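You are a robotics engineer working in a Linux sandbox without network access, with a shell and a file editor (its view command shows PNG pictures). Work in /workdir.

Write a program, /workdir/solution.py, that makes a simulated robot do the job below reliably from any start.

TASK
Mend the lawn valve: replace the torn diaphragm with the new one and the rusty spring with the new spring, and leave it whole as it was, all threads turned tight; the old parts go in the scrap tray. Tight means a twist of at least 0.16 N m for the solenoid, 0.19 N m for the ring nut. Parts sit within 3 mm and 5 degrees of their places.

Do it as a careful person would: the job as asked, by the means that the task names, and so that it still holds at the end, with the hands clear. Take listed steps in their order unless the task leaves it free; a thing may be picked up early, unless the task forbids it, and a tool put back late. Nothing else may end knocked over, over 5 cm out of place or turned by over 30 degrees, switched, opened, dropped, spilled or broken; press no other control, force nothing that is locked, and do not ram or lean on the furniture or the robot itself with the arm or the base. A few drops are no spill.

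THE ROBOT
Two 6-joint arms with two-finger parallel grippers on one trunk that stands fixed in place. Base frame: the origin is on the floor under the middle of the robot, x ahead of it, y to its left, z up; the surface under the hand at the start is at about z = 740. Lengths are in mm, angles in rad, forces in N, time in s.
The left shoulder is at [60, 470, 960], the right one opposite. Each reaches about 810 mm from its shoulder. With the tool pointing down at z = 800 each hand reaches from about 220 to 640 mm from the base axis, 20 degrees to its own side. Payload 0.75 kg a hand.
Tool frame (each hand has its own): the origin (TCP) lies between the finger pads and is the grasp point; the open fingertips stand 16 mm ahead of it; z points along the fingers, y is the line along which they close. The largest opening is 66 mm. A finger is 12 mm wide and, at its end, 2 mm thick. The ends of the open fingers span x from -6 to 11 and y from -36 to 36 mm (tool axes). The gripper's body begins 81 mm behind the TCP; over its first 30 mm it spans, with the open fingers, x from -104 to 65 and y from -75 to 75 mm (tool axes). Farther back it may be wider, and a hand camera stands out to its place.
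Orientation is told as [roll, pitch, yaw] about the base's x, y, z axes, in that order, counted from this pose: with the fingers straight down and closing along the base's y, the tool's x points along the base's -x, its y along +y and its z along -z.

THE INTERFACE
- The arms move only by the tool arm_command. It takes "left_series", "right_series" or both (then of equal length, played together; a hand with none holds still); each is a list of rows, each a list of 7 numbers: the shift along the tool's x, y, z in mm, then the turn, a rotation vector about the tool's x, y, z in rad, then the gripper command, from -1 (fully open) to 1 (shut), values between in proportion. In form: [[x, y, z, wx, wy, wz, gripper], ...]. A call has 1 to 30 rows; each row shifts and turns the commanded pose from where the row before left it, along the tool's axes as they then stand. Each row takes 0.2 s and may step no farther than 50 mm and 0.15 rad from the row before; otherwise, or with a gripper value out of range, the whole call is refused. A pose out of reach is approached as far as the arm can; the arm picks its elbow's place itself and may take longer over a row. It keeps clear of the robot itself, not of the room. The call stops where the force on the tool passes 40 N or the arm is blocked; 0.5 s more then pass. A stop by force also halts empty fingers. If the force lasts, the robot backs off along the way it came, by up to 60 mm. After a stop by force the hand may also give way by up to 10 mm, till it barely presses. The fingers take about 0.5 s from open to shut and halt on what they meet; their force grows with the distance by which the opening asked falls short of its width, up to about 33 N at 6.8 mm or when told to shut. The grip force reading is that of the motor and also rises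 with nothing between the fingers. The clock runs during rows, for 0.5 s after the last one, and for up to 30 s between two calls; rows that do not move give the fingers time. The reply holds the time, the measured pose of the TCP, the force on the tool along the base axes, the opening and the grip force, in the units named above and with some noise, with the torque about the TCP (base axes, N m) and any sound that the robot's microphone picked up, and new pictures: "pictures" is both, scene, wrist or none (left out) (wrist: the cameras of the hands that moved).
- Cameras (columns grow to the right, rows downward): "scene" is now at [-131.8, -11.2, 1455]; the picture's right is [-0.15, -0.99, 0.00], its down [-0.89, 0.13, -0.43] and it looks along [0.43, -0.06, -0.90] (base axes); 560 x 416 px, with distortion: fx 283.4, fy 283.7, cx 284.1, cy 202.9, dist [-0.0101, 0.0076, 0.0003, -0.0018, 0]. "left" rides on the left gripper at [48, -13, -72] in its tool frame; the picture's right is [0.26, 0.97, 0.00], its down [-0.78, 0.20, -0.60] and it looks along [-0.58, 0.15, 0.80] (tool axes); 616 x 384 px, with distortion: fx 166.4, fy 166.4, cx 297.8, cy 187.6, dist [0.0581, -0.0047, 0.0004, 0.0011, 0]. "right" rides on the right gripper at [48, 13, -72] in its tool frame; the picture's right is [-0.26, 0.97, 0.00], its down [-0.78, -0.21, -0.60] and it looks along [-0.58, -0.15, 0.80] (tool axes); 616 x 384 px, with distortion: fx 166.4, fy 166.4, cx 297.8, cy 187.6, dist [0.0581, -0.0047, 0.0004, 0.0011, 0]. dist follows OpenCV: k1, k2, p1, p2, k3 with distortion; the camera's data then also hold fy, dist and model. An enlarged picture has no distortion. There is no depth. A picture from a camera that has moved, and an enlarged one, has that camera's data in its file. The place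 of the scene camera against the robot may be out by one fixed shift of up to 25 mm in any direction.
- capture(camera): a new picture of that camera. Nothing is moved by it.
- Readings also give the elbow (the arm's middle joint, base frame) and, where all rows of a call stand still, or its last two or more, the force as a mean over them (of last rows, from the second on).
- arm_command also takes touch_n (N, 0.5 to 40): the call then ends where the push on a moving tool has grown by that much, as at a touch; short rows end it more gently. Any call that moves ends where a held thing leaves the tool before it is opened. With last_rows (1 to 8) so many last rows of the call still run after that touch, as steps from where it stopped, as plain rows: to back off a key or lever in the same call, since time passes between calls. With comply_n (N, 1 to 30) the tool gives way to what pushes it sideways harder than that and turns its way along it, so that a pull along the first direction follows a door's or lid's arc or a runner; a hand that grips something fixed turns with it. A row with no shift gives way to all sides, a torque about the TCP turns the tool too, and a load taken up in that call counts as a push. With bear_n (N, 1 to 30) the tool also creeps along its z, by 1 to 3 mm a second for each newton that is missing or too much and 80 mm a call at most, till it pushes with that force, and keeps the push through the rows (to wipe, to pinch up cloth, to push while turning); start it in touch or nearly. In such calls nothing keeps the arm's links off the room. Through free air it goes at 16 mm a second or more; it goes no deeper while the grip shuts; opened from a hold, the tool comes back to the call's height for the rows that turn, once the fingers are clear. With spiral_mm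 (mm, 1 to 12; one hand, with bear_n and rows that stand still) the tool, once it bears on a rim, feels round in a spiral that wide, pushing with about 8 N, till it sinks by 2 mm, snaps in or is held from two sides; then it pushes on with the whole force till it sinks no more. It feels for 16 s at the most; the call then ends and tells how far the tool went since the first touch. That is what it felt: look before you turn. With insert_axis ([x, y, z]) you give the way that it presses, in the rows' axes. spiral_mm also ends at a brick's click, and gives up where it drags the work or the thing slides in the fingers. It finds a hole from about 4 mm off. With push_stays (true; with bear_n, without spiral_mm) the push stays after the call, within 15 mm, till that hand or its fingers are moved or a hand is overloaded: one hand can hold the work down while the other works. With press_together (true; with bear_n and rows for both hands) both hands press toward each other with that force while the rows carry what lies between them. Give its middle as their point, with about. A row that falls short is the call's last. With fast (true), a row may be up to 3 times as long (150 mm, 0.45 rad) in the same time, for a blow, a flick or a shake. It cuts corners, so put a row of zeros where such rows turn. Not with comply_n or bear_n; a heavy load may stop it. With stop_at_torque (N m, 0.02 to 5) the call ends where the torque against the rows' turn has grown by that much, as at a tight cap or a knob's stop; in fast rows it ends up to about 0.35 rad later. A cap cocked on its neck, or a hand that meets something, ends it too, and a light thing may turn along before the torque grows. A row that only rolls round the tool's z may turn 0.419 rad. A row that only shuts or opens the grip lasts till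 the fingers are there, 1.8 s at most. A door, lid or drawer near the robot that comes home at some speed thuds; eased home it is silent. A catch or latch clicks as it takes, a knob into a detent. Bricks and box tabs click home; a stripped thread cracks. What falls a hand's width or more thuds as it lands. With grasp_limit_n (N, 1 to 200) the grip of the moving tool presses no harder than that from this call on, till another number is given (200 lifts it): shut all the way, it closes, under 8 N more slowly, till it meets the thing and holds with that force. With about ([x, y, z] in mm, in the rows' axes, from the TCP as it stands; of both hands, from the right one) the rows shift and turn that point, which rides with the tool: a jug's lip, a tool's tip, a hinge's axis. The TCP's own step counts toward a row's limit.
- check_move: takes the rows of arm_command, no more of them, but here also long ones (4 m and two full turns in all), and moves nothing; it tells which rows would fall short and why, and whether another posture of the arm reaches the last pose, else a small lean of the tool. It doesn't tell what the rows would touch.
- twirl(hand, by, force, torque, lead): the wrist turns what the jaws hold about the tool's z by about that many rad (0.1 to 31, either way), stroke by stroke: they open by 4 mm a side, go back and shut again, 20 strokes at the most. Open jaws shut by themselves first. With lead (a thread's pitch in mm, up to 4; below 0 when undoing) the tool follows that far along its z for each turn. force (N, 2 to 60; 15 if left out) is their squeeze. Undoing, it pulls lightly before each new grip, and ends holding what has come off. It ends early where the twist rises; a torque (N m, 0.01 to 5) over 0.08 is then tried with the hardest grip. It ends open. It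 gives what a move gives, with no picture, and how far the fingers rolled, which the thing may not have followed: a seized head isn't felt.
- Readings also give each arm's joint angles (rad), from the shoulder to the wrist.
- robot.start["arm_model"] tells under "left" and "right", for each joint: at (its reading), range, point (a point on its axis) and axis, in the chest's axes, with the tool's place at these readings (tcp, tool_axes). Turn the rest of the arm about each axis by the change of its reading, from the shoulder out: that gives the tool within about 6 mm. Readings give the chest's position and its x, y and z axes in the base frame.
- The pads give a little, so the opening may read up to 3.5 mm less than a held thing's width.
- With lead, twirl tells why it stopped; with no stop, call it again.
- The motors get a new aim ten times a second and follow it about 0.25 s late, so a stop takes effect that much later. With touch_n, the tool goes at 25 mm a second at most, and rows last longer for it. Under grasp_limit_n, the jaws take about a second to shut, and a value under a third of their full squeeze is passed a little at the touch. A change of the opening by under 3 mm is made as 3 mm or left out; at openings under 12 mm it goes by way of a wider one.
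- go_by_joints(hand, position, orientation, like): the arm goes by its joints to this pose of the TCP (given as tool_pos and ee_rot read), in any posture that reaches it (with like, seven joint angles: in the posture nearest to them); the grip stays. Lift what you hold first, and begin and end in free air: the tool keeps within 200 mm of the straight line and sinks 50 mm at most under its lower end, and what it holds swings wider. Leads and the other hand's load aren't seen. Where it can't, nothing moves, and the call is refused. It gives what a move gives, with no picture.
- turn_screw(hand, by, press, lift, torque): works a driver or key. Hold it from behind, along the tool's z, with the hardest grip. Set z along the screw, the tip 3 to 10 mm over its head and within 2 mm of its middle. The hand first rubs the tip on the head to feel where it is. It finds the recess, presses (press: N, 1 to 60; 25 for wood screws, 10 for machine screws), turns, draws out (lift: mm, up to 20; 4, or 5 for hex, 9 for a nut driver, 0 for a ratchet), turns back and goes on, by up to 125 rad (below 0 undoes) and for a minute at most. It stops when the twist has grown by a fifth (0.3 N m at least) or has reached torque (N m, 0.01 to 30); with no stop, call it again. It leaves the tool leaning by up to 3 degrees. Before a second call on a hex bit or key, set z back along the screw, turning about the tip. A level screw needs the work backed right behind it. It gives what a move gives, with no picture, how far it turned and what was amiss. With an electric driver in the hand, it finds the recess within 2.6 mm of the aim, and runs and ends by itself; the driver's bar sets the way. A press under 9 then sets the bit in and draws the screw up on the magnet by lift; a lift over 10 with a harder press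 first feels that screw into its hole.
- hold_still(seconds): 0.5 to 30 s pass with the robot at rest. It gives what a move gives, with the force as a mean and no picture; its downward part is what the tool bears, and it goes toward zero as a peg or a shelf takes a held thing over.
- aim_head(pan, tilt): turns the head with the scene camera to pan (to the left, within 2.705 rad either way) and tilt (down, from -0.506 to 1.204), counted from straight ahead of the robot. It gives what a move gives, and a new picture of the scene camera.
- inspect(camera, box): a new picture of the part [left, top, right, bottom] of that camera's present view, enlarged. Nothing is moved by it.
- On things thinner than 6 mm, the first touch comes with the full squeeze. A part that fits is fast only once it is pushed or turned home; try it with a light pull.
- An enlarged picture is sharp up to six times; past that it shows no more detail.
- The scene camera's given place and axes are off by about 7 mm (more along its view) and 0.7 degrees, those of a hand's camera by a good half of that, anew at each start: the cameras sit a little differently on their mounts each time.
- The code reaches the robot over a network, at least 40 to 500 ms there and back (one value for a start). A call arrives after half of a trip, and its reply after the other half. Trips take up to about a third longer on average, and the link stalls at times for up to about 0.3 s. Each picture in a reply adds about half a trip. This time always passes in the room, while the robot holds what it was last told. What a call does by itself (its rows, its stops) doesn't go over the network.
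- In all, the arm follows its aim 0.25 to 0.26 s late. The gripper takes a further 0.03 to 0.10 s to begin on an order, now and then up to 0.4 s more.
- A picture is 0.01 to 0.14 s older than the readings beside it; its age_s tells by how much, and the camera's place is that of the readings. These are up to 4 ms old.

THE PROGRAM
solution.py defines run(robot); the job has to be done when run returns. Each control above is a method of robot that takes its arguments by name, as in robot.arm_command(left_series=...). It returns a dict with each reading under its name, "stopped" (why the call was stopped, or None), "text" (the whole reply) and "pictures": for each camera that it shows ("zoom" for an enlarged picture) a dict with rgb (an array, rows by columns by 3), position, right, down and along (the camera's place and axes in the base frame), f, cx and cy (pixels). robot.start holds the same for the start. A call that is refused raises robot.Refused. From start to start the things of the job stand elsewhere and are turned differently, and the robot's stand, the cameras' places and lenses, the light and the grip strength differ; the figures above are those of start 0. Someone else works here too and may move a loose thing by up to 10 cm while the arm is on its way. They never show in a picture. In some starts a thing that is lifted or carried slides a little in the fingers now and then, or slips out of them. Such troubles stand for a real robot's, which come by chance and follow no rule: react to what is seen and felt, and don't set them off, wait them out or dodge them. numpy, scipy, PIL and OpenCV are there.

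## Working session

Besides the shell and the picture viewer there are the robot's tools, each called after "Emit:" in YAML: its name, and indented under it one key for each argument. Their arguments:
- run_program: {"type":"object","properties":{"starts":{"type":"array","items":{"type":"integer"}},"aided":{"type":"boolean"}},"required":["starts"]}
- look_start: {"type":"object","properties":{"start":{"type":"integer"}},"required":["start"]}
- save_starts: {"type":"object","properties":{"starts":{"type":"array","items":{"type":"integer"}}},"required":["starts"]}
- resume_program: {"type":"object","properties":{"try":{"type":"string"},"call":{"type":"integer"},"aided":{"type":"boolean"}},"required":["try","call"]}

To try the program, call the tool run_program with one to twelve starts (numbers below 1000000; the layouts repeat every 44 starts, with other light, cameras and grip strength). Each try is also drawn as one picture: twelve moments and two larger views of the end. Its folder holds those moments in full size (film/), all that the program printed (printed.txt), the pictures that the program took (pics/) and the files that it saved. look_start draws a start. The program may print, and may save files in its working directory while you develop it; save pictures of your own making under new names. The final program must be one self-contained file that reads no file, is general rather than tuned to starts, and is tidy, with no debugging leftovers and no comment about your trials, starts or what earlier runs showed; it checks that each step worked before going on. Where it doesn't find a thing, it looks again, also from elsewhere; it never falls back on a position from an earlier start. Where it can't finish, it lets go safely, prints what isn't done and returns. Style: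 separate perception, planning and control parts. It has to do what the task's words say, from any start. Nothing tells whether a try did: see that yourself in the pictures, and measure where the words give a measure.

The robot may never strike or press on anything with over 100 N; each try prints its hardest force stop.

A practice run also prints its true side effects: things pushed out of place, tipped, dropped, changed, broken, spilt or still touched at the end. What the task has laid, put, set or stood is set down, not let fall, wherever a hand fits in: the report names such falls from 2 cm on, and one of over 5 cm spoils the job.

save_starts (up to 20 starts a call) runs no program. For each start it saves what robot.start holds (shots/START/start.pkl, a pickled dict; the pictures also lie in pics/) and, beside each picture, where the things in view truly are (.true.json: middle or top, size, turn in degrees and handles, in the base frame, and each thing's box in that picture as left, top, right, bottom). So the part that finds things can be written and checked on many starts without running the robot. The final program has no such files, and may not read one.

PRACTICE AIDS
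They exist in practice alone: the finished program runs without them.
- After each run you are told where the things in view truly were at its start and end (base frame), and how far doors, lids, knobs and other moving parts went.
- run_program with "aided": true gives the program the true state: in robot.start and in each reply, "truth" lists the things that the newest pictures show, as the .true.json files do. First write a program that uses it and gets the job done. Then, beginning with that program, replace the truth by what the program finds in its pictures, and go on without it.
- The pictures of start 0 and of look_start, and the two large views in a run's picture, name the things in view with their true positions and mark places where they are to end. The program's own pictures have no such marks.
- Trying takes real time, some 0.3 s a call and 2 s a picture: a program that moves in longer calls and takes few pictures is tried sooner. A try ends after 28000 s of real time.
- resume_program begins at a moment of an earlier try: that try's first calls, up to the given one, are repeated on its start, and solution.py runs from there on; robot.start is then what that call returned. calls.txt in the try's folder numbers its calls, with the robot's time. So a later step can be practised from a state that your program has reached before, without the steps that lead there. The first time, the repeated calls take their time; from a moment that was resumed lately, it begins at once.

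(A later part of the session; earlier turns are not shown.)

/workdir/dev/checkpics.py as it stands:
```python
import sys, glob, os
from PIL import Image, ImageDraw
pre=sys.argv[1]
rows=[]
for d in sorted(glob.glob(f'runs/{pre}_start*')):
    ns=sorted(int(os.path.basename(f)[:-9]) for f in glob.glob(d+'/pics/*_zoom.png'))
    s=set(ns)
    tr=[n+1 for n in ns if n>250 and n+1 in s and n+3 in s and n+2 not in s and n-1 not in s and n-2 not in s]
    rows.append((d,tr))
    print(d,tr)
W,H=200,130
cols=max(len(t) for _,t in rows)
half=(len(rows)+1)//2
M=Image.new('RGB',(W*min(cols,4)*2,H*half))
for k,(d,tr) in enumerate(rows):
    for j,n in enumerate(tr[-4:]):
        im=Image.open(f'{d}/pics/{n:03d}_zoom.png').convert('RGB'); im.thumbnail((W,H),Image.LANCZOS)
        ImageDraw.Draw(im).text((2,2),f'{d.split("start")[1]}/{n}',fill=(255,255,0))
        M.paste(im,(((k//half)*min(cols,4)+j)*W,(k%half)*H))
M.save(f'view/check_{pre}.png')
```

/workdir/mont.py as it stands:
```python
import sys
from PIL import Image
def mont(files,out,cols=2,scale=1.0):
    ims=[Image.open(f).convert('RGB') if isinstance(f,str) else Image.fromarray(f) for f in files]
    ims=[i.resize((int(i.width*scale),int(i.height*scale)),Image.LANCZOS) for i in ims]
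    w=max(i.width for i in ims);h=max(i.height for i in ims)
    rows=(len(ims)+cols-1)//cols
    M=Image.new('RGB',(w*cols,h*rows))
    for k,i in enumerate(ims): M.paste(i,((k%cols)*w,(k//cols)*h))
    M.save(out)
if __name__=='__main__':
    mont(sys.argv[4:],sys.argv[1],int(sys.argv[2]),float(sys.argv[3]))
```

View /workdir/view/check_070.png

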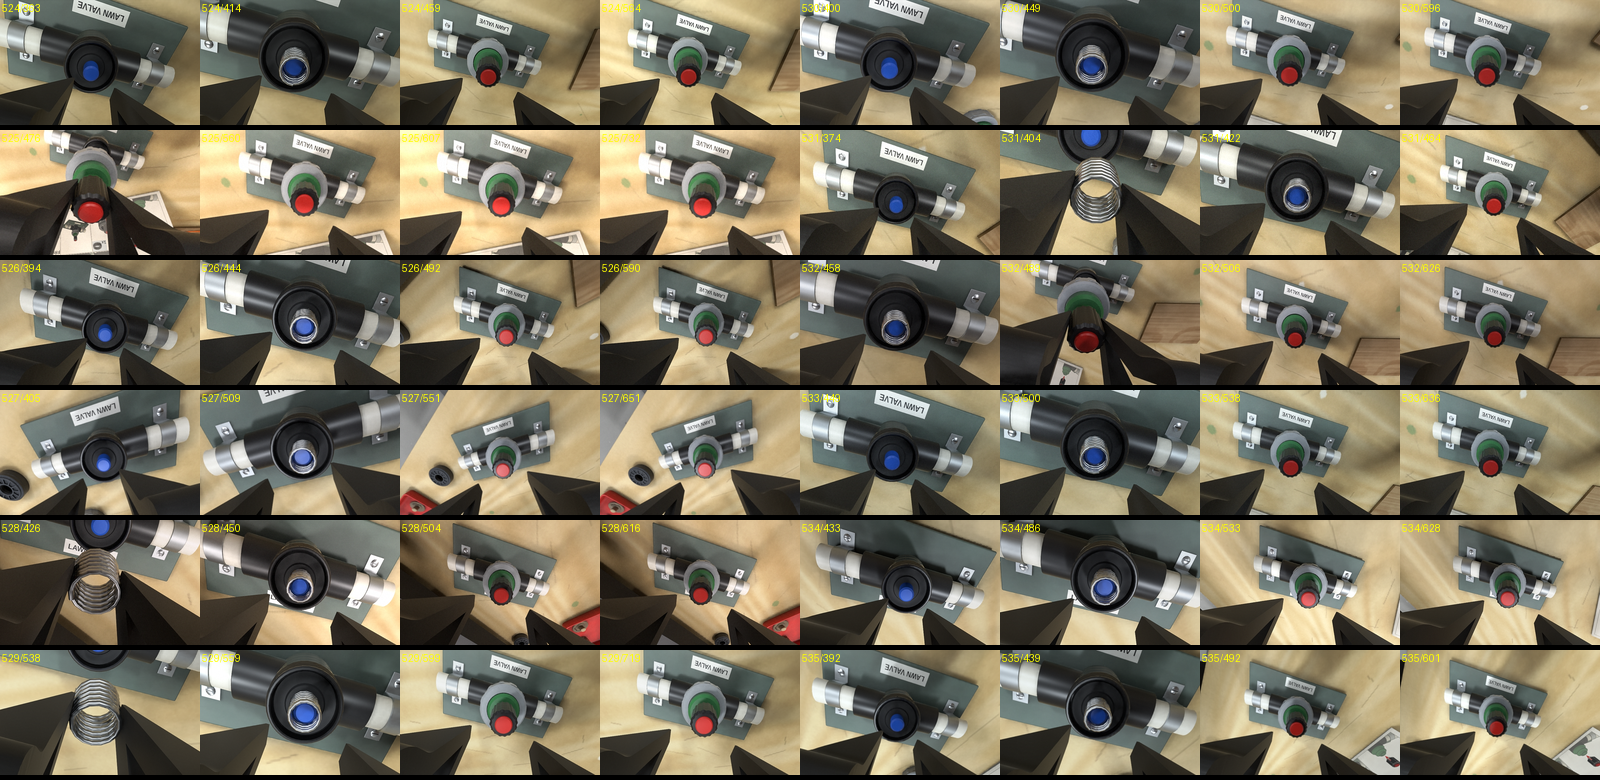

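Emit:
run_program:
  starts: [536,537,538,539,540,541,542,543,544,545,546,547]

```text
start 536: the program ran to its end; ended at 704 s after 567 calls; force stops 0; side effects: none; picture: runs/071_start536/film.png
truly, at the start (base frame, mm): lawn valve body middle [299.0, 20.0, 775.0], turned -93.0 degrees; new diaphragm middle [242.0, 335.0, 758.0], turned -1.0 degrees; new spring middle [437.0, 305.0, 751.0], turned 49.0 degrees; valve bonnet middle [299.0, 20.0, 823.0], turned -93.0 degrees; solenoid middle [299.0, 20.0, 856.0], turned -93.0 degrees; ring nut middle [299.0, 20.0, 810.0], turned -93.0 degrees; scrap top [354.0, -303.0, 744.0], turned -58.0 degrees; diffuser middle [260.0, -150.0, 752.0], turned -79.0 degrees; scrap tray middle [354.0, -303.0, 754.0], turned -58.0 degrees; valve spares board middle [303.0, 347.0, 744.0], turned -99.0 degrees
truly, at the end (base frame, mm): lawn valve body middle [299.0, 20.0, 775.0], turned -93.0 degrees; new diaphragm middle [299.0, 20.0, 809.0], turned 164.0 degrees; valve bonnet middle [299.0, 20.0, 823.0], turned -96.0 degrees; solenoid middle [299.0, 20.0, 856.0], turned -96.0 degrees; ring nut middle [299.0, 20.0, 810.0], turned 24.0 degrees; torn diaphragm middle [380.0, -326.0, 754.0], turned 159.0 degrees; rusty spring middle [347.0, -304.0, 755.0], turned -80.0 degrees; scrap top [358.0, -301.0, 744.0], turned -58.0 degrees; valve spares board middle [303.0, 347.0, 744.0], turned -99.0 degrees; diffuser middle [460.0, -470.0, 752.0], turned -4.0 degrees; scrap tray middle [358.0, -301.0, 754.0], turned -58.0 degrees; carbon mini cartridge middle [580.0, -510.0, 783.0], turned 10.0 degrees; diffuser middle [260.0, -150.0, 752.0], turned -79.0 degrees
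The valve is mended and the old parts are in the scrap tray.

start 537: the program ran to its end; ended at 762 s after 579 calls; force stops 0; side effects: none; picture: runs/071_start537/film.png
truly, at the start (base frame, mm): lawn valve body middle [313.0, 13.0, 775.0], turned -81.0 degrees; new diaphragm middle [443.0, 291.0, 757.0], turned 175.0 degrees; new spring middle [486.0, 177.0, 751.0], turned 122.0 degrees; valve bonnet middle [313.0, 13.0, 823.0], turned -81.0 degrees; solenoid middle [313.0, 13.0, 856.0], turned -81.0 degrees; ring nut middle [313.0, 13.0, 810.0], turned -81.0 degrees; scrap top [356.0, -357.0, 744.0], turned -96.0 degrees; diffuser middle [260.0, -200.0, 752.0], turned -79.0 degrees; valve spares board middle [377.0, 294.0, 744.0], turned -93.0 degrees; scrap tray middle [356.0, -357.0, 754.0], turned -96.0 degrees; leaflet middle [711.0, -73.0, 873.0], turned -83.0 degrees
truly, at the end (base frame, mm): lawn valve body middle [313.0, 13.0, 775.0], turned -81.0 degrees; new diaphragm middle [313.0, 13.0, 809.0], turned -159.0 degrees; new spring middle [313.0, 13.0, 815.0], turned 91.0 degrees; valve bonnet middle [314.0, 13.0, 823.0], turned -74.0 degrees; solenoid middle [314.0, 13.0, 856.0], turned -74.0 degrees; ring nut middle [313.0, 13.0, 810.0], turned 46.0 degrees; torn diaphragm middle [336.0, -316.0, 754.0], turned 82.0 degrees; rusty spring middle [335.0, -385.0, 755.0], turned -78.0 degrees; scrap top [355.0, -356.0, 744.0], turned -96.0 degrees; scrap tray middle [355.0, -356.0, 754.0], turned -96.0 degrees; diffuser middle [460.0, -520.0, 752.0], turned -4.0 degrees; valve spares board middle [377.0, 294.0, 744.0], turned -93.0 degrees; carbon mini cartridge middle [580.0, -560.0, 783.0], turned 10.0 degrees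; diffuser middle [260.0, -200.0, 752.0], turned -79.0 degrees
The valve is mended and the old parts are in the scrap tray.

start 538: the program ran to its end; ended at 773 s after 647 calls; force stops 0; side effects: none; picture: runs/071_start538/film.png
truly, at the start (base frame, mm): lawn valve body middle [407.0, -16.0, 775.0], turned -86.0 degrees; new diaphragm middle [481.0, 249.0, 750.0], turned -92.0 degrees; new spring middle [490.0, 392.0, 751.0], turned 33.0 degrees; valve bonnet middle [407.0, -16.0, 823.0], turned -86.0 degrees; solenoid middle [407.0, -16.0, 856.0], turned -86.0 degrees; ring nut middle [407.0, -16.0, 810.0], turned -86.0 degrees; scrap top [294.0, -274.0, 744.0], turned -110.0 degrees; diffuser middle [260.0, -100.0, 752.0], turned -79.0 degrees; scrap tray middle [294.0, -274.0, 754.0], turned -110.0 degrees; valve spares board middle [379.0, 421.0, 744.0], turned -107.0 degrees
truly, at the end (base frame, mm): lawn valve body middle [407.0, -16.0, 775.0], turned -86.0 degrees; new spring middle [407.0, -16.0, 815.0], turned -119.0 degrees; valve bonnet middle [407.0, -16.0, 823.0], turned -88.0 degrees; solenoid middle [407.0, -16.0, 856.0], turned -88.0 degrees; ring nut middle [407.0, -16.0, 810.0], turned 16.0 degrees; torn diaphragm middle [294.0, -243.0, 754.0], turned -45.0 degrees; rusty spring middle [270.0, -303.0, 755.0], turned -41.0 degrees; scrap top [294.0, -274.0, 744.0], turned -110.0 degrees; valve spares board middle [379.0, 421.0, 744.0], turned -107.0 degrees; diffuser middle [460.0, -420.0, 752.0], turned -4.0 degrees; scrap tray middle [294.0, -274.0, 754.0], turned -110.0 degrees; carbon mini cartridge middle [580.0, -460.0, 783.0], turned 10.0 degrees
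The valve is mended and the old parts are in the scrap tray.

start 539: the program ran to its end; ended at 753 s after 620 calls; force stops 0; side effects: none; picture: runs/071_start539/film.png
truly, at the start (base frame, mm): lawn valve body middle [364.0, 81.0, 775.0], turned -130.0 degrees; new diaphragm middle [453.0, 272.0, 756.0], turned -144.0 degrees; new spring middle [400.0, 244.0, 750.0], turned -168.0 degrees; valve bonnet middle [364.0, 81.0, 823.0], turned -130.0 degrees; solenoid middle [364.0, 81.0, 856.0], turned -130.0 degrees; ring nut middle [364.0, 81.0, 810.0], turned -130.0 degrees; scrap top [332.0, -247.0, 744.0], turned -76.0 degrees; diffuser middle [260.0, -100.0, 752.0], turned -79.0 degrees; valve spares board middle [376.0, 351.0, 744.0], turned -82.0 degrees; scrap tray middle [332.0, -247.0, 754.0], turned -76.0 degrees
truly, at the end (base frame, mm): lawn valve body middle [364.0, 81.0, 775.0], turned -130.0 degrees; new spring middle [365.0, 80.0, 815.0], turned -157.0 degrees; valve bonnet middle [364.0, 81.0, 823.0], turned -127.0 degrees; solenoid middle [364.0, 81.0, 856.0], turned -127.0 degrees; ring nut middle [364.0, 81.0, 810.0], turned -6.0 degrees; torn diaphragm middle [312.0, -221.0, 754.0], turned -171.0 degrees; rusty spring middle [338.0, -280.0, 755.0], turned -81.0 degrees; scrap top [336.0, -245.0, 744.0], turned -76.0 degrees; valve spares board middle [376.0, 351.0, 744.0], turned -82.0 degrees; diffuser middle [460.0, -420.0, 752.0], turned -4.0 degrees; scrap tray middle [336.0, -245.0, 754.0], turned -76.0 degrees; carbon mini cartridge middle [580.0, -460.0, 783.0], turned 10.0 degrees; diffuser middle [260.0, -100.0, 752.0], turned -79.0 degrees
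The valve is mended and the old parts are in the scrap tray.

start 540: the program ran to its end; ended at 773 s after 537 calls; force stops 0; side effects: none; picture: runs/071_start540/film.png
truly, at the start (base frame, mm): lawn valve body middle [371.0, 191.0, 775.0], turned -20.0 degrees; new diaphragm middle [274.0, 350.0, 755.0], turned 20.0 degrees; new spring middle [363.0, 376.0, 760.0], turned -129.0 degrees; valve bonnet middle [371.0, 191.0, 823.0], turned -20.0 degrees; solenoid middle [371.0, 191.0, 856.0], turned -20.0 degrees; ring nut middle [371.0, 191.0, 810.0], turned -20.0 degrees; scrap top [294.0, -230.0, 744.0], turned -54.0 degrees; diffuser middle [210.0, -50.0, 752.0], turned -79.0 degrees; scrap tray middle [294.0, -230.0, 754.0], turned -54.0 degrees; leaflet middle [629.0, 79.0, 873.0], turned -98.0 degrees; valve spares board middle [315.0, 442.0, 744.0], turned -97.0 degrees; diffuser middle [410.0, -370.0, 752.0], turned -4.0 degrees
truly, at the end (base frame, mm): lawn valve body middle [370.0, 191.0, 775.0], turned -20.0 degrees; new diaphragm middle [370.0, 192.0, 809.0], turned -83.0 degrees; valve bonnet middle [370.0, 191.0, 823.0], turned -20.0 degrees; solenoid middle [370.0, 191.0, 856.0], turned -20.0 degrees; ring nut middle [370.0, 191.0, 810.0], turned 87.0 degrees; torn diaphragm middle [268.0, -206.0, 754.0], turned 11.0 degrees; rusty spring middle [307.0, -258.0, 755.0], turned 40.0 degrees; scrap top [294.0, -229.0, 744.0], turned -54.0 degrees; valve spares board middle [315.0, 442.0, 744.0], turned -97.0 degrees; diffuser middle [410.0, -370.0, 752.0], turned -4.0 degrees; carbon mini cartridge middle [530.0, -410.0, 783.0], turned 10.0 degrees; scrap tray middle [294.0, -229.0, 754.0], turned -54.0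 degrees
The valve is mended and the old parts are in the scrap tray.

start 541: the program ran to its end; ended at 688 s after 581 calls; force stops 0; side effects: none; picture: runs/071_start541/film.png
truly, at the start (base frame, mm): lawn valve body middle [383.0, 137.0, 775.0], turned -87.0 degrees; new diaphragm middle [508.0, 315.0, 754.0], turned 57.0 degrees; new spring middle [378.0, 338.0, 760.0], turned 4.0 degrees; valve bonnet middle [383.0, 137.0, 823.0], turned -87.0 degrees; solenoid middle [383.0, 137.0, 856.0], turned -87.0 degrees; ring nut middle [383.0, 137.0, 810.0], turned -87.0 degrees; scrap top [342.0, -200.0, 744.0], turned -109.0 degrees; diffuser middle [310.0, -50.0, 752.0], turned -79.0 degrees; valve spares board middle [444.0, 403.0, 744.0], turned -100.0 degrees; scrap tray middle [342.0, -200.0, 754.0], turned -109.0 degrees; leaflet middle [739.0, 112.0, 873.0], turned -75.0 degrees
truly, at the end (base frame, mm): lawn valve body middle [382.0, 138.0, 775.0], turned -87.0 degrees; new spring middle [382.0, 137.0, 815.0], turned 30.0 degrees; valve bonnet middle [383.0, 138.0, 823.0], turned -91.0 degrees; solenoid middle [383.0, 138.0, 856.0], turned -91.0 degrees; ring nut middle [382.0, 138.0, 810.0], turned 30.0 degrees; torn diaphragm middle [337.0, -163.0, 754.0], turned -166.0 degrees; rusty spring middle [327.0, -222.0, 755.0], turned 167.0 degrees; scrap top [345.0, -197.0, 744.0], turned -109.0 degrees; valve spares board middle [444.0, 403.0, 744.0], turned -100.0 degrees; diffuser middle [510.0, -370.0, 752.0], turned -4.0 degrees; scrap tray middle [345.0, -197.0, 754.0], turned -109.0 degrees; carbon mini cartridge middle [630.0, -410.0, 783.0], turned 10.0 degrees
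The valve is mended and the old parts are in the scrap tray.

start 542: the program ran to its end; ended at 781 s after 520 calls; force stops 0; side effects: none; picture: runs/071_start542/film.png
truly, at the start (base frame, mm): lawn valve body middle [344.0, 133.0, 775.0], turned -9.0 degrees; new diaphragm middle [258.0, 281.0, 750.0], turned -57.0 degrees; new spring middle [438.0, 275.0, 751.0], turned -64.0 degrees; valve bonnet middle [344.0, 133.0, 823.0], turned -9.0 degrees; solenoid middle [344.0, 133.0, 856.0], turned -9.0 degrees; ring nut middle [344.0, 133.0, 810.0], turned -9.0 degrees; scrap top [377.0, -255.0, 744.0], turned -66.0 degrees; diffuser middle [210.0, -100.0, 752.0], turned -79.0 degrees; scrap tray middle [377.0, -255.0, 754.0], turned -66.0 degrees; valve spares board middle [338.0, 418.0, 744.0], turned -113.0 degrees; leaflet middle [630.0, 50.0, 873.0], turned -101.0 degrees
truly, at the end (base frame, mm): lawn valve body middle [344.0, 133.0, 775.0], turned -9.0 degrees; new diaphragm middle [343.0, 134.0, 809.0], turned -99.0 degrees; valve bonnet middle [344.0, 133.0, 823.0], turned -17.0 degrees; solenoid middle [344.0, 133.0, 856.0], turned -17.0 degrees; ring nut middle [344.0, 133.0, 810.0], turned 103.0 degrees; torn diaphragm middle [357.0, -227.0, 754.0], turned -2.0 degrees; rusty spring middle [385.0, -287.0, 755.0], turned 1.0 degrees; scrap top [378.0, -254.0, 744.0], turned -67.0 degrees; valve spares board middle [338.0, 418.0, 744.0], turned -113.0 degrees; diffuser middle [410.0, -420.0, 752.0], turned -4.0 degrees; carbon mini cartridge middle [530.0, -460.0, 783.0], turned 10.0 degrees; scrap tray middle [378.0, -254.0, 754.0], turned -67.0 degrees
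The valve is mended and the old parts are in the scrap tray.

start 543: the program ran to its end; ended at 882 s after 659 calls; force stops 0; side effects: none; picture: runs/071_start543/film.png
truly, at the start (base frame, mm): lawn valve body middle [403.0, 5.0, 775.0], turned -129.0 degrees; new diaphragm middle [358.0, 161.0, 755.0], turned -121.0 degrees; new spring middle [352.0, 227.0, 760.0], turned 11.0 degrees; valve bonnet middle [403.0, 5.0, 823.0], turned -129.0 degrees; solenoid middle [403.0, 5.0, 856.0], turned -129.0 degrees; ring nut middle [403.0, 5.0, 810.0], turned -129.0 degrees; scrap top [347.0, -398.0, 744.0], turned -84.0 degrees; diffuser middle [260.0, -200.0, 752.0], turned -79.0 degrees; scrap tray middle [347.0, -398.0, 754.0], turned -84.0 degrees; valve spares board middle [329.0, 272.0, 744.0], turned -108.0 degrees; leaflet middle [685.0, -56.0, 873.0], turned -89.0 degrees; diffuser middle [460.0, -520.0, 752.0], turned -4.0 degrees
truly, at the end (base frame, mm): lawn valve body middle [388.0, 22.0, 775.0], turned -131.0 degrees; new diaphragm middle [388.0, 23.0, 809.0], turned -155.0 degrees; new spring middle [387.0, 23.0, 815.0], turned -4.0 degrees; valve bonnet middle [388.0, 22.0, 823.0], turned -136.0 degrees; solenoid middle [388.0, 22.0, 856.0], turned -136.0 degrees; ring nut middle [388.0, 22.0, 810.0], turned -18.0 degrees; torn diaphragm middle [332.0, -369.0, 754.0], turned 138.0 degrees; rusty spring middle [344.0, -434.0, 755.0], turned 145.0 degrees; scrap top [350.0, -399.0, 744.0], turned -84.0 degrees; scrap tray middle [350.0, -399.0, 754.0], turned -84.0 degrees; diffuser middle [460.0, -520.0, 752.0], turned -4.0 degrees; valve spares board middle [329.0, 272.0, 744.0], turned -108.0 degrees; diffuser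 middle [260.0, -200.0, 752.0], turned -79.0 degrees; carbon mini cartridge middle [580.0, -560.0, 783.0], turned 10.0 degrees
Trying again: the bonnet slipped out of the fingers.
The valve is mended and the old parts are in the scrap tray.

start 544: the program ran to its end; ended at 823 s after 596 calls; force stops 0; side effects: none; picture: runs/071_start544/film.png
truly, at the start (base frame, mm): lawn valve body middle [462.0, 34.0, 775.0], turned -116.0 degrees; new diaphragm middle [542.0, 377.0, 750.0], turned -16.0 degrees; new spring middle [309.0, 251.0, 760.0], turned 14.0 degrees; valve bonnet middle [462.0, 34.0, 823.0], turned -116.0 degrees; solenoid middle [462.0, 34.0, 856.0], turned -116.0 degrees; ring nut middle [462.0, 34.0, 810.0], turned -116.0 degrees; scrap top [343.0, -279.0, 744.0], turned -83.0 degrees; diffuser middle [310.0, -150.0, 752.0], turned -79.0 degrees; scrap tray middle [343.0, -279.0, 754.0], turned -83.0 degrees; valve spares board middle [389.0, 296.0, 744.0], turned -113.0 degrees
truly, at the end (base frame, mm): lawn valve body middle [442.0, 55.0, 775.0], turned -116.0 degrees; new diaphragm middle [441.0, 55.0, 809.0], turned -25.0 degrees; new spring middle [441.0, 55.0, 815.0], turned 39.0 degrees; valve bonnet middle [442.0, 55.0, 823.0], turned -123.0 degrees; solenoid middle [442.0, 55.0, 856.0], turned -123.0 degrees; ring nut middle [442.0, 55.0, 810.0], turned -2.0 degrees; torn diaphragm middle [330.0, -250.0, 754.0], turned -166.0 degrees; rusty spring middle [337.0, -312.0, 755.0], turned 173.0 degrees; scrap top [343.0, -279.0, 744.0], turned -83.0 degrees; scrap tray middle [343.0, -279.0, 754.0], turned -83.0 degrees; diffuser middle [510.0, -470.0, 752.0], turned -4.0 degrees; valve spares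 board middle [389.0, 296.0, 744.0], turned -113.0 degrees; carbon mini cartridge middle [630.0, -510.0, 783.0], turned 10.0 degrees; diffuser middle [310.0, -150.0, 752.0], turned -79.0 degrees
The valve is mended and the old parts are in the scrap tray.

start 545: the program ran to its end; ended at 783 s after 650 calls; force stops 0; side effects: none; picture: runs/071_start545/film.png
truly, at the start (base frame, mm): lawn valve body middle [485.0, 79.0, 775.0], turned -97.0 degrees; new diaphragm middle [231.0, 251.0, 758.0], turned 74.0 degrees; new spring middle [301.0, 88.0, 751.0], turned 171.0 degrees; valve bonnet middle [485.0, 79.0, 823.0], turned -97.0 degrees; solenoid middle [485.0, 79.0, 856.0], turned -97.0 degrees; ring nut middle [485.0, 79.0, 810.0], turned -97.0 degrees; scrap top [638.0, -252.0, 744.0], turned -33.0 degrees; valve spares board middle [215.0, 202.0, 744.0], turned -31.0 degrees; diffuser middle [537.0, -169.0, 752.0], turned -34.0 degrees; scrap tray middle [638.0, -252.0, 754.0], turned -33.0 degrees
truly, at the end (base frame, mm): lawn valve body middle [485.0, 79.0, 775.0], turned -97.0 degrees; new diaphragm middle [485.0, 79.0, 809.0], turned -119.0 degrees; valve bonnet middle [485.0, 79.0, 823.0], turned -99.0 degrees; solenoid middle [485.0, 79.0, 856.0], turned -99.0 degrees; ring nut middle [485.0, 79.0, 810.0], turned 30.0 degrees; torn diaphragm middle [632.0, -264.0, 754.0], turned -17.0 degrees; rusty spring middle [594.0, -247.0, 755.0], turned 94.0 degrees; scrap top [639.0, -252.0, 744.0], turned -33.0 degrees; orange plug middle [453.0, 613.0, 755.0], turned -94.0 degrees; orange plug middle [479.0, 639.0, 755.0], turned -11.0 degrees; orange lead middle [537.0, 555.0, 752.0]; green plug middle [501.0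, 661.0, 755.0], turned -48.0 degrees; valve spares board middle [215.0, 202.0, 744.0], turned -31.0 degrees; green plug middle [527.0, 687.0, 755.0], turned 44.0 degrees; green lead middle [585.0, 603.0, 752.0]; second lead board middle [573.0, 615.0, 744.0], turned -45.0 degrees
Trying again: something is in the way of the right hand.
Trying again: something is in the way of the right hand.
The valve is mended and the old parts are in the scrap tray.

start 546: the program ran to its end; ended at 633 s after 590 calls; force stops 0; side effects: none; picture: runs/071_start546/film.png
truly, at the start (base frame, mm): lawn valve body middle [488.0, 102.0, 775.0], turned -81.0 degrees; new diaphragm middle [241.0, 330.0, 755.0], turned -96.0 degrees; new spring middle [505.0, 337.0, 751.0], turned -38.0 degrees; valve bonnet middle [488.0, 102.0, 823.0], turned -81.0 degrees; solenoid middle [488.0, 102.0, 856.0], turned -81.0 degrees; ring nut middle [488.0, 102.0, 810.0], turned -81.0 degrees; scrap top [387.0, -218.0, 744.0], turned -52.0 degrees; diffuser middle [260.0, -50.0, 752.0], turned -79.0 degrees; scrap tray middle [387.0, -218.0, 754.0], turned -52.0 degrees; diffuser middle [460.0, -370.0, 752.0], turned -4.0 degrees; valve spares board middle [351.0, 365.0, 744.0], turned -122.0 degrees
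truly, at the end (base frame, mm): lawn valve body middle [488.0, 102.0, 775.0], turned -81.0 degrees; new diaphragm middle [488.0, 102.0, 809.0], turned 96.0 degrees; new spring middle [488.0, 102.0, 815.0], turned -12.0 degrees; valve bonnet middle [489.0, 101.0, 823.0], turned -81.0 degrees; solenoid middle [489.0, 101.0, 856.0], turned -81.0 degrees; ring nut middle [488.0, 102.0, 810.0], turned 37.0 degrees; torn diaphragm middle [376.0, -194.0, 753.0], turned -90.0 degrees; rusty spring middle [383.0, -225.0, 755.0], turned -159.0 degrees; scrap top [386.0, -218.0, 744.0], turned -52.0 degrees; valve spares board middle [351.0, 365.0, 744.0], turned -122.0 degrees; diffuser middle [460.0, -370.0, 752.0], turned -4.0 degrees; carbon mini cartridge middle [580.0, -410.0, 783.0], turned 10.0 degrees; scrap tray middle [386.0, -218.0, 754.0], turned -52.0 degrees
The valve is mended and the old parts are in the scrap tray.

start 547: the program ran to its end; ended at 786 s after 562 calls; force stops 0; side effects: none; picture: runs/071_start547/film.png
truly, at the start (base frame, mm): lawn valve body middle [382.0, 22.0, 775.0], turned -61.0 degrees; new diaphragm middle [437.0, 318.0, 750.0], turned 82.0 degrees; new spring middle [254.0, 238.0, 760.0], turned -151.0 degrees; valve bonnet middle [382.0, 22.0, 823.0], turned -61.0 degrees; solenoid middle [382.0, 22.0, 856.0], turned -61.0 degrees; ring nut middle [382.0, 22.0, 810.0], turned -61.0 degrees; scrap top [367.0, -333.0, 744.0], turned -68.0 degrees; diffuser middle [210.0, -150.0, 752.0], turned -79.0 degrees; valve spares board middle [291.0, 304.0, 744.0], turned -98.0 degrees; scrap tray middle [367.0, -333.0, 754.0], turned -68.0 degrees; leaflet middle [645.0, -27.0, 873.0], turned -89.0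 degrees; diffuser middle [410.0, -470.0, 752.0], turned -4.0 degrees
truly, at the end (base frame, mm): lawn valve body middle [382.0, 23.0, 775.0], turned -61.0 degrees; new spring middle [382.0, 22.0, 815.0], turned -37.0 degrees; valve bonnet middle [382.0, 23.0, 823.0], turned -69.0 degrees; solenoid middle [382.0, 23.0, 856.0], turned -69.0 degrees; ring nut middle [382.0, 23.0, 810.0], turned 50.0 degrees; torn diaphragm middle [366.0, -302.0, 754.0], turned -163.0 degrees; rusty spring middle [366.0, -336.0, 755.0], turned 172.0 degrees; scrap top [370.0, -332.0, 744.0], turned -69.0 degrees; diffuser middle [410.0, -470.0, 752.0], turned -4.0 degrees; scrap tray middle [370.0, -332.0, 754.0], turned -69.0 degrees; valve spares board middle [291.0, 304.0, 744.0], turned -98.0 degrees; carbon mini cartridge middle [530.0, -510.0, 783.0], turned 10.0 degrees; diffuser middle [210.0, -150.0, 752.0], turned -79.0 degrees
The valve is mended and the old parts are in the scrap tray.
```

```bash
cd /workdir && python3 dev/checkpics.py 070 | grep 525; ls runs/070_start525/pics/*_zoom.png | awk -F/ '{print $4}' | tr '\n' ' ' | tail -c 900
```

```text
runs/070_start525 [377, 424, 476, 560, 607, 732]
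ng 263_zoom.png 268_zoom.png 288_zoom.png 290_zoom.png 305_zoom.png 313_zoom.png 328_zoom.png 336_zoom.png 338_zoom.png 342_zoom.png 344_zoom.png 352_zoom.png 354_zoom.png 355_zoom.png 357_zoom.png 376_zoom.png 377_zoom.png 379_zoom.png 386_zoom.png 389_zoom.png 393_zoom.png 395_zoom.png 402_zoom.png 404_zoom.png 405_zoom.png 408_zoom.png 423_zoom.png 424_zoom.png 426_zoom.png 434_zoom.png 436_zoom.png 445_zoom.png 447_zoom.png 448_zoom.png 450_zoom.png 475_zoom.png 476_zoom.png 478_zoom.png 510_zoom.png 511_zoom.png 514_zoom.png 518_zoom.png 520_zoom.png 533_zoom.png 535_zoom.png 536_zoom.png 538_zoom.png 559_zoom.png 560_zoom.png 562_zoom.png 566_zoom.png 568_zoom.png 586_zoom.png 588_zoom.png 589_zoom.png 591_zoom.png 606_zoom.png 607_zoom.png 609_zoom.png 613_zoom.png 615_zoom.png 633_zoom.png 650_zoom.png 660_zoom.png 701_zoom.png 703_zoom.png 731_zoom.png 732_zoom.png 734_zoom.png 
```

```bash
cd /workdir
python3 dev/checkpics.py 071 > /dev/null; python3 mont.py view/m525.png 2 0.6 runs/070_start525/pics/377_zoom.png runs/070_start525/pics/424_zoom.png; cat src/f_plan.py
```

```text
# ======================================================================== planning: grasps, releases and free places

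UPRIGHT_REACH = 575.0     # from the shoulder, with the tool pointing straight down at the bench
LEANING_REACH = 690.0
LEANS = (0.0, -0.2, 0.2, -0.35, 0.35, -0.5, 0.5, -0.7, 0.7, -0.9)     # of the tool against a part's axis; below 0 the camera dips
CROSSWISE = -np.pi / 2
YAWS = np.arange(24) * np.pi / 12


class Bench:
    """What is known of the work: the valve, the parts in it, the places of the loose ones, and where it is bare."""

    def __init__(self, valve):
        self.valve, self.tray = valve, None
        self.inside = [OLD_DIAPHRAGM, OLD_SPRING, BONNET]
        self.places = {}      # of the loose parts whose place is known
        self.hints = {}       # where to look first for the others
        self.spoilt = []      # places where setting down has failed
        self.blocked = []     # poses that the tool was kept from reaching
        self.revised = Counter()     # how often in a row a close look has found each part to lie otherwise than was thought
        self.mistaken = []    # parts, each with a place where something else has been taken for it
        self.undone = 0.0     # how far the ring nut is turned back from its seat
        self.facing = {}      # the tool's yaw when each part last left it
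        self.chart = Chart(self.level, 4.0)
        self.looks, self.sightings, self.redness = np.zeros((3,) + self.chart.points.shape[:2])

    @property
    def level(self):
        return self.valve.p[2]

    def in_valve(self, height):
        return self.valve.shifted(UP * height)

    @property
    def nut(self):
        """The ring nut, with the height at which it now sits."""
        return NUT._replace(seat=NUT.seat + np.clip(self.undone, 0, NUT_THREAD) * NUT_PITCH / (2 * np.pi))

    def forget(self, part, near):
        self.places.pop(part, None)
        self.inside = [thing for thing in self.inside if thing is not part]
        self.hints[part] = near

    def in_tray(self, place, margin=0):
        return bool((np.abs(self.tray.local(place)) < TRAY - margin)[:2].all())

    def note_bare(self, view):
        hue = self.chart.lay(view, wood_hue, np.nan)
        wood = np.isfinite(hue)
        if wood.sum() > 500:
            self.looks += self.chart.seen(view)
            self.sightings[wood] += 1
            self.redness[wood] += hue[wood] - np.median(hue[wood])

    @property
    def bare(self):
        """Where the bench's own wood has been seen; boards that lie on it are redder."""
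        redness = cv2.blur(self.redness, (5, 5)) / np.maximum(cv2.blur(self.sightings, (5, 5)), 0.1)
        boards = cv2.dilate(cv2.erode((redness > 0.06).astype(np.uint8), disc(6)), disc(10))
        return (self.sightings > 0.45 * self.looks) & (boards == 0)

    def fixture_gaps(self):
        """How far each place of the chart is from the valve and from the tray."""
        return [(np.abs(pose.local(self.chart.points)) - size)[..., :2].max(-1)
                for pose, size in ((self.valve, PLATE), (self.tray, TRAY))]

    @property
    def clutter(self):
        """How high an unknown thing may stand at each place of the chart: the wider it is, the higher."""
        unknown = (self.sightings <= 0.45 * self.looks) & (self.chart.points[..., 0] > DECK_EDGE + 60)
        unknown &= np.min(self.fixture_gaps(), 0) > 25
        depth = self.chart.distance_from(cv2.morphologyEx(unknown.astype(np.uint8), cv2.MORPH_OPEN, disc(3)) == 0)
        return np.minimum(4.5 * depth, 270)

    def is_taken(self, place, part):
        """Whether what is seen at a place is known to be something other than this part."""
        if part in SPARES and part not in self.hints and self.in_tray(place):
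            return True
        return (any(apart(place, pose.p) < 0.8 * thing.radius for thing, pose in self.places.items())
                or sum(thing is part and apart(place, wrong) < 25 for thing, wrong in self.mistaken) > 1)


class Room:
    """What a hand has to keep clear of while it handles a part."""
    BODY = np.array([[x, y, z] for x in np.linspace(-104, 65, 8) for y in np.linspace(-75, 75, 7) for z in (-81, -111)]
                    + [[60, y, -62] for y in (-35, 0, 35)] + [[x, y, -200] for x in (-45, 45) for y in (-45, 45)])

    def __init__(self, bench, part):
        self.chart, self.clutter, self.level = bench.chart, bench.level + bench.clutter, bench.level
        if part in bench.places:
            self.level = min(self.level, lowest(part, bench.places[part]))
        valve = [block(-PLATE * [1, 1, 0], PLATE), drum(27, 0, 64), PIPE_HULL] + (TOP_HULLS if BONNET in bench.inside else [])
        self.hulls = [DECK.placed(Pose([-6, 0, 0]))] + [hull.placed(bench.valve) for hull in valve]
        self.hulls += [hull for thing, pose in bench.places.items() if thing is not part for hull in hulls_of(thing, pose)]
        self.fingers = np.array([[FINGER_MIDDLE + x, side * min(part.opening / 2 + y, 75), FINGER_END - back]
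                                 for back in (0, 10, 20, 35, 50, 65, 80) for x in (-5.1 - 0.34 * back, 4.8 + 0.21 * back)
                                 for y in (0.1 * back, 1.7 + 0.44 * back) for side in (-1, 1)])

    def crowding(self, tool):
        """A cost that grows as the hand comes near the bench or a thing on it, and is infinite where it would hit one."""
        body = tool.at(self.BODY)
        points = np.vstack([tool.at(self.fingers), body])
        gap = min([hull.gap(points) for hull in self.hulls] + [2 * (points[:, 2].min() - self.level) + 6])
        doubt = ramp((self.clutter[self.chart.cells(body)] - body[:, 2]).max(), -10, 60)
        return np.inf if gap < 0 else 3 * max(0.0, 1 - gap / 20) ** 2 + 1.2 * doubt


def awkwardness(hand, tool):
    """A cost for tilting and rolling the tool, infinite beyond the arm's reach."""
    roll = wrap(tool.yaw - hand.down(tool.p).yaw)
    short = max(0.0, 5 - hand.spare_reach(tool))
    return np.inf if short > 10 else angle_between(tool.axis, -UP) + 0.12 * abs(roll) + 0.05 * short


def hover(tool, part):
    """The pose from which the hand looks at a part and then comes down on it."""
    return tool.shifted(-tool.axis * (part.height - part.pinch + 30))


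def lifted(tool, part):
    """The pose to which the hand first lifts a part: off the bench, and out from under the edge of the robot's body."""
    return tool.shifted([max(0.0, DECK_EDGE + part.radius + 20 - tool.at(PAD)[0]), 0, 30])


def gripping(part, pose, yaw=0.0, lean=0.0, pad=PAD):
    R = pose.R @ pointing_down(yaw) @ turn([0, lean, 0])
    return Pose(pose.at(UP * part.pinch) - R @ pad, R)


def is_alike(tool, other):
    """Whether two poses of the tool put the fingers in much the same places."""
    return norm(tool.p - other.p) < 25 and tool.axis @ other.axis > 0.9 and abs(tool.R[:, 1] @ other.R[:, 1]) > 0.85


def grasps(hand, bench, part, pose):
    """Tool poses that grip a loose part, with their costs, best first.

    A straight hold is worth most. Held crosswise, a lying spring can only be laid down again, which does for scrap."""
    room, middle, options = Room(bench, part), middle_of(part, pose), []
    lying = part in SPRINGS and pose.tilt > 0.8
    axes, leans = [pose.axis], {lean: 1 + 2 * abs(lean) if lean else 0 for lean in LEANS if lean <= 0 or not lying}
    if lying:
        axes, leans[CROSSWISE] = [pose.axis, -pose.axis], 0 if part in SCRAP else 6
    for axis in axes:
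        R = tipped(angle_between(axis, UP), np.arctan2(axis[1], axis[0]))
        laid = Pose(middle - axis * part.height / 2, R)
        for lean, drawback in leans.items():
            for yaw in YAWS:
                tool = gripping(part, laid, yaw, lean)
                cost = drawback + awkwardness(hand, tool) + 6 * sum(is_alike(tool, bad) for bad in bench.blocked)
                if part is BONNET:     # gripped as it was left, it goes back facing as it did
                    cost += abs(wrap(tool.yaw - bench.facing.get(part, tool.yaw)))
                if np.isfinite(cost) and tool.axis[2] < -0.6:
                    cost += room.crowding(tool)
                    cost += 2 * DECK.hides((hover(tool, part) @ hand.mount).p, corners(middle, part.radius)).mean()
                    options.append((cost, tool))
    return sorted((option for option in options if np.isfinite(option[0])), key=lambda option: option[0])


def lying_at(part, place, toward):
    return Pose(place + UP * part.radius, tipped(np.pi / 2, toward)) @ Pose(-UP * part.height / 2)


def releases(hand, bench, place):
    """Tool poses that stand the held part at a place, best first.

    A spring that is held crosswise is laid square to the arm, since it can then be gripped aslant and stood up."""
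    part, held = hand.hold
    poses = [Pose(place, turn(UP * yaw)) for yaw in YAWS]
    if is_crosswise(hand.hold):
        poses = [lying_at(part, place, yaw) @ rolled(spin) for spin in (0, np.pi) for yaw in YAWS]
    room, tools = Room(bench, part), [pose @ held.inverse() for pose in poses]
    costs = [awkwardness(hand, tool) + room.crowding(tool) + abs(pose.axis @ heading(hand.bearing(place)))
             for pose, tool in zip(poses, tools)]
    return [tools[i] for i in np.argsort(costs) if np.isfinite(costs[i])]


def regrip_cost(hand, bench, part, place):
    """The cost of the best grasp of a spring that lies at a place, square to the arm."""
    options = grasps(hand, bench, part, lying_at(part, place, hand.bearing(place) + np.pi / 2))
    return options[0][0] if options else np.inf


def across_pipe(hand, valve):
    """The yaw of the tool, against the valve's, at which its camera sees both ends of the valve's plate."""
    return min((-np.pi / 2, np.pi / 2), key=lambda yaw: abs(wrap(valve.yaw + yaw - hand.bearing(valve.p))))


def free_places(bench, part, setter, fetcher, other):
    """Places to set a part down, best first: roomy, handy for the hand that is to fetch it, and out of the way."""
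    points, distance_from = bench.chart.points, bench.chart.distance_from
    taken = cv2.morphologyEx((~bench.bare).astype(np.uint8), cv2.MORPH_OPEN, disc(3))
    maybe_tall = cv2.morphologyEx(taken, cv2.MORPH_OPEN, disc(18)).astype(bool) & (points[..., 0] > 260)
    gaps = [distance_from(taken > 0), points[..., 0] - DECK_EDGE - 30] + bench.fixture_gaps()
    gaps += [apart(points, pose.p) - 1.5 * thing.radius - 10 for thing, pose in bench.places.items() if thing is not part]
    gaps += [apart(points, place) for place in bench.spoilt]
    room = np.min(gaps, 0) - max(part.opening / 2, part.radius)
    cost = 0.05 * apart(points, bench.valve.p) - np.minimum(room, 45)
    cost += 0.4 * np.maximum(0, 130 - distance_from(maybe_tall))
    cost += 0.3 * np.maximum(0, apart(points, fetcher.shoulder) - UPRIGHT_REACH + 10)
    cost += 0.3 * np.maximum(0, apart(points, setter.shoulder) - UPRIGHT_REACH + 15)
    cost += 0.3 * np.maximum(0, 270 - apart(points, setter.shoulder))
    if part is BONNET:
        cost += 0.5 * np.maximum(0, 155 - apart(points, bench.valve.p))
        cost += 0.1 * np.maximum(0, LEANING_REACH + 60 - apart(points, other.shoulder))
    farthest = LEANING_REACH if part in SCRAP else UPRIGHT_REACH + 5
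    usable = (room > 8) & (apart(points, setter.shoulder) < UPRIGHT_REACH + 5) & (apart(points, fetcher.shoulder) < farthest)
    score = np.where(usable, 500 - cost, 0).astype(np.float32)
    return [at_height(points[cell], bench.level) for cell in bench.chart.peaks(score, 1, 16)]


def tray_places(bench, hand):
    """Places on the tray's floor, best first: clear of what lies there, then near the hand's shoulder."""
    def cost(place):
        crowded = sum(max(0.0, thing.radius + 40 - apart(place, pose.p)) for thing, pose in bench.places.items())
        return crowded + 0.1 * apart(place, hand.shoulder) + sum(100 for bad in bench.spoilt if apart(place, bad) < 25)

    return sorted((bench.tray.at([x, y, TRAY_FLOOR]) for x in (-32, 32, 0) for y in (-9, 9)), key=cost)


def is_straight(hold):
    return angle_between(hold.pose.axis, -UP) < 0.14


def is_crosswise(hold):
    return abs(hold.pose.axis[2]) < 0.4
```

View /workdir/runs/071_start545/film.png

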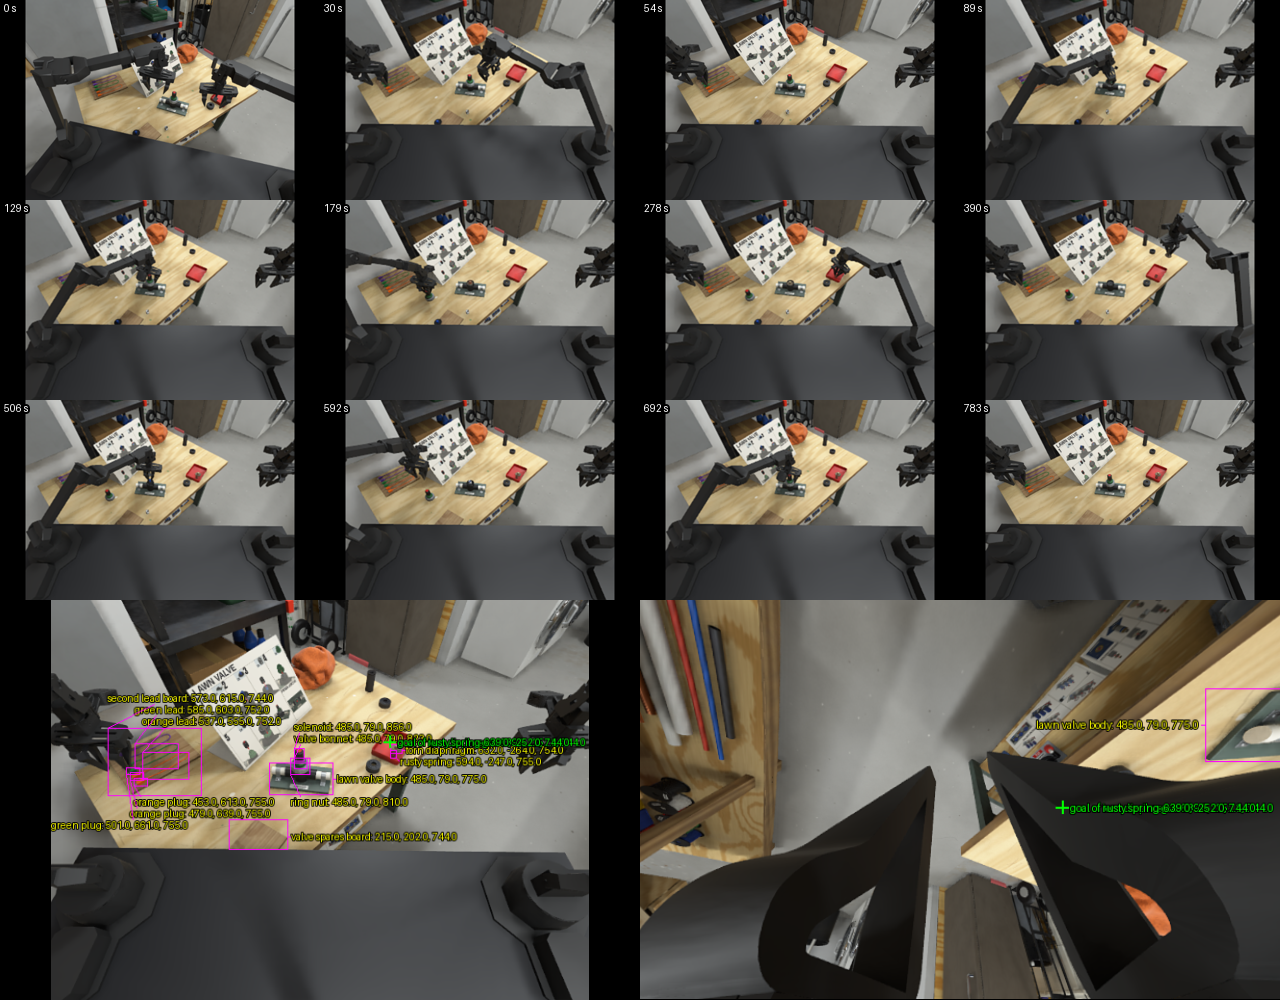

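View /workdir/view/check_071.png

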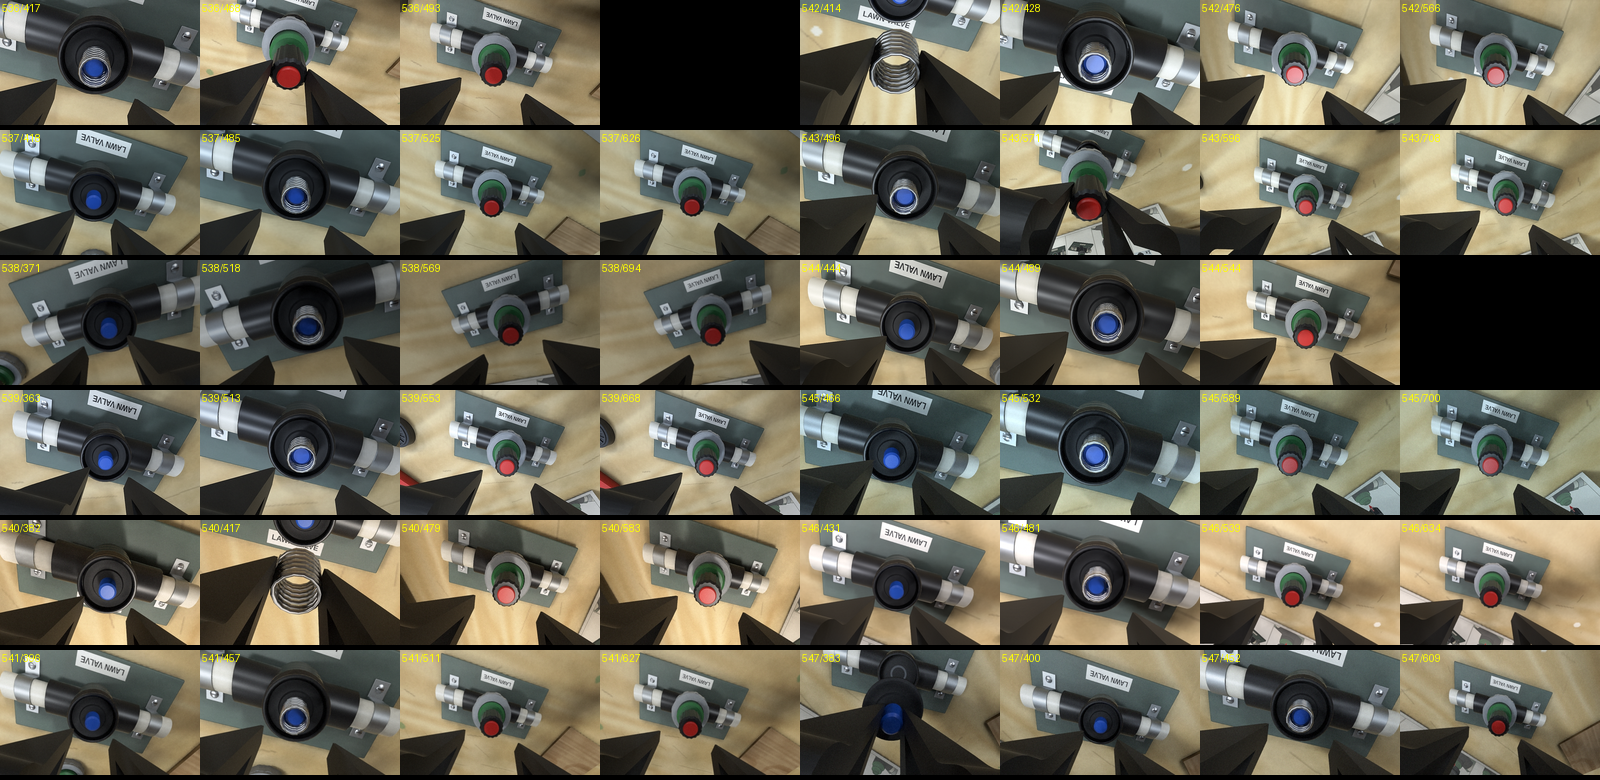

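View /workdir/view/m525.png

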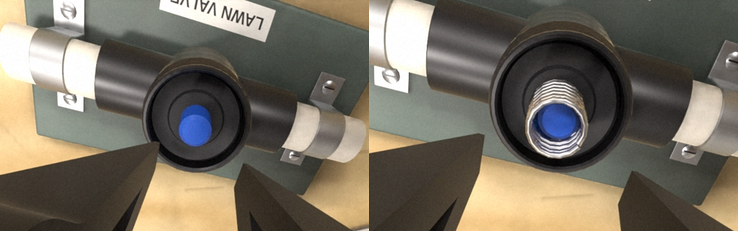

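```bash
cd /workdir && cat build.sh && cat dev/r2.py && python3 mont.py view/m540.png 4 0.45 $(ls runs/071_start540/pics/*_zoom.png | awk -F/ '{n=substr($4,1,3)+0; if (n>417 && n<452) print}')
```

```text
#!/bin/bash
cd /workdir; cat src/*.py dev/dbg.py "$@" > solution.py; python3 -m py_compile solution.py
_NUD=[]
_nudge=Hand.nudge
def _n2(self,change,least=0.0015,step=30.0):
    import sys
    rec=dict(n=DBG.n,side=self.side,q0=self.joints(),aim0=self.aim.copy(),way0=self.way.copy(),change=np.array(change),by=sys._getframe(1).f_code.co_name,hold=bool(self.hold),opening=self.opening)
    try: _nudge(self,change,least,step)
    finally:
        rec.update(q1=self.joints(),aim1=self.aim.copy(),way1=self.way.copy(),F=self.reading('contact_force')); _NUD.append(rec)
        if len(_NUD)%20==0: _pk.dump(_NUD,open('nudges.pkl','wb'))
Hand.nudge=_n2
_see=Job.see_through
def _s2(self,step,*a):
    k=[i for i,(n,s,*b) in enumerate(self.steps()) if s==step and tuple(b)==a][0]
    say('#### step',k,self.steps()[k][0]); _see(self,step,*a); snapshot(self,k+1)
Job.see_through=_s2
def run(robot):
    job=DBG.job=fresh(robot)
    try: not_done=job.do_all()
    except Exception: say(_tb.format_exc()[-900:]); print('CRASH',_tb.format_exc()[-300:]); return
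    finally: _pk.dump(_NUD,open('nudges.pkl','wb'))
    say('not done',not_done); print('not done',not_done)
```

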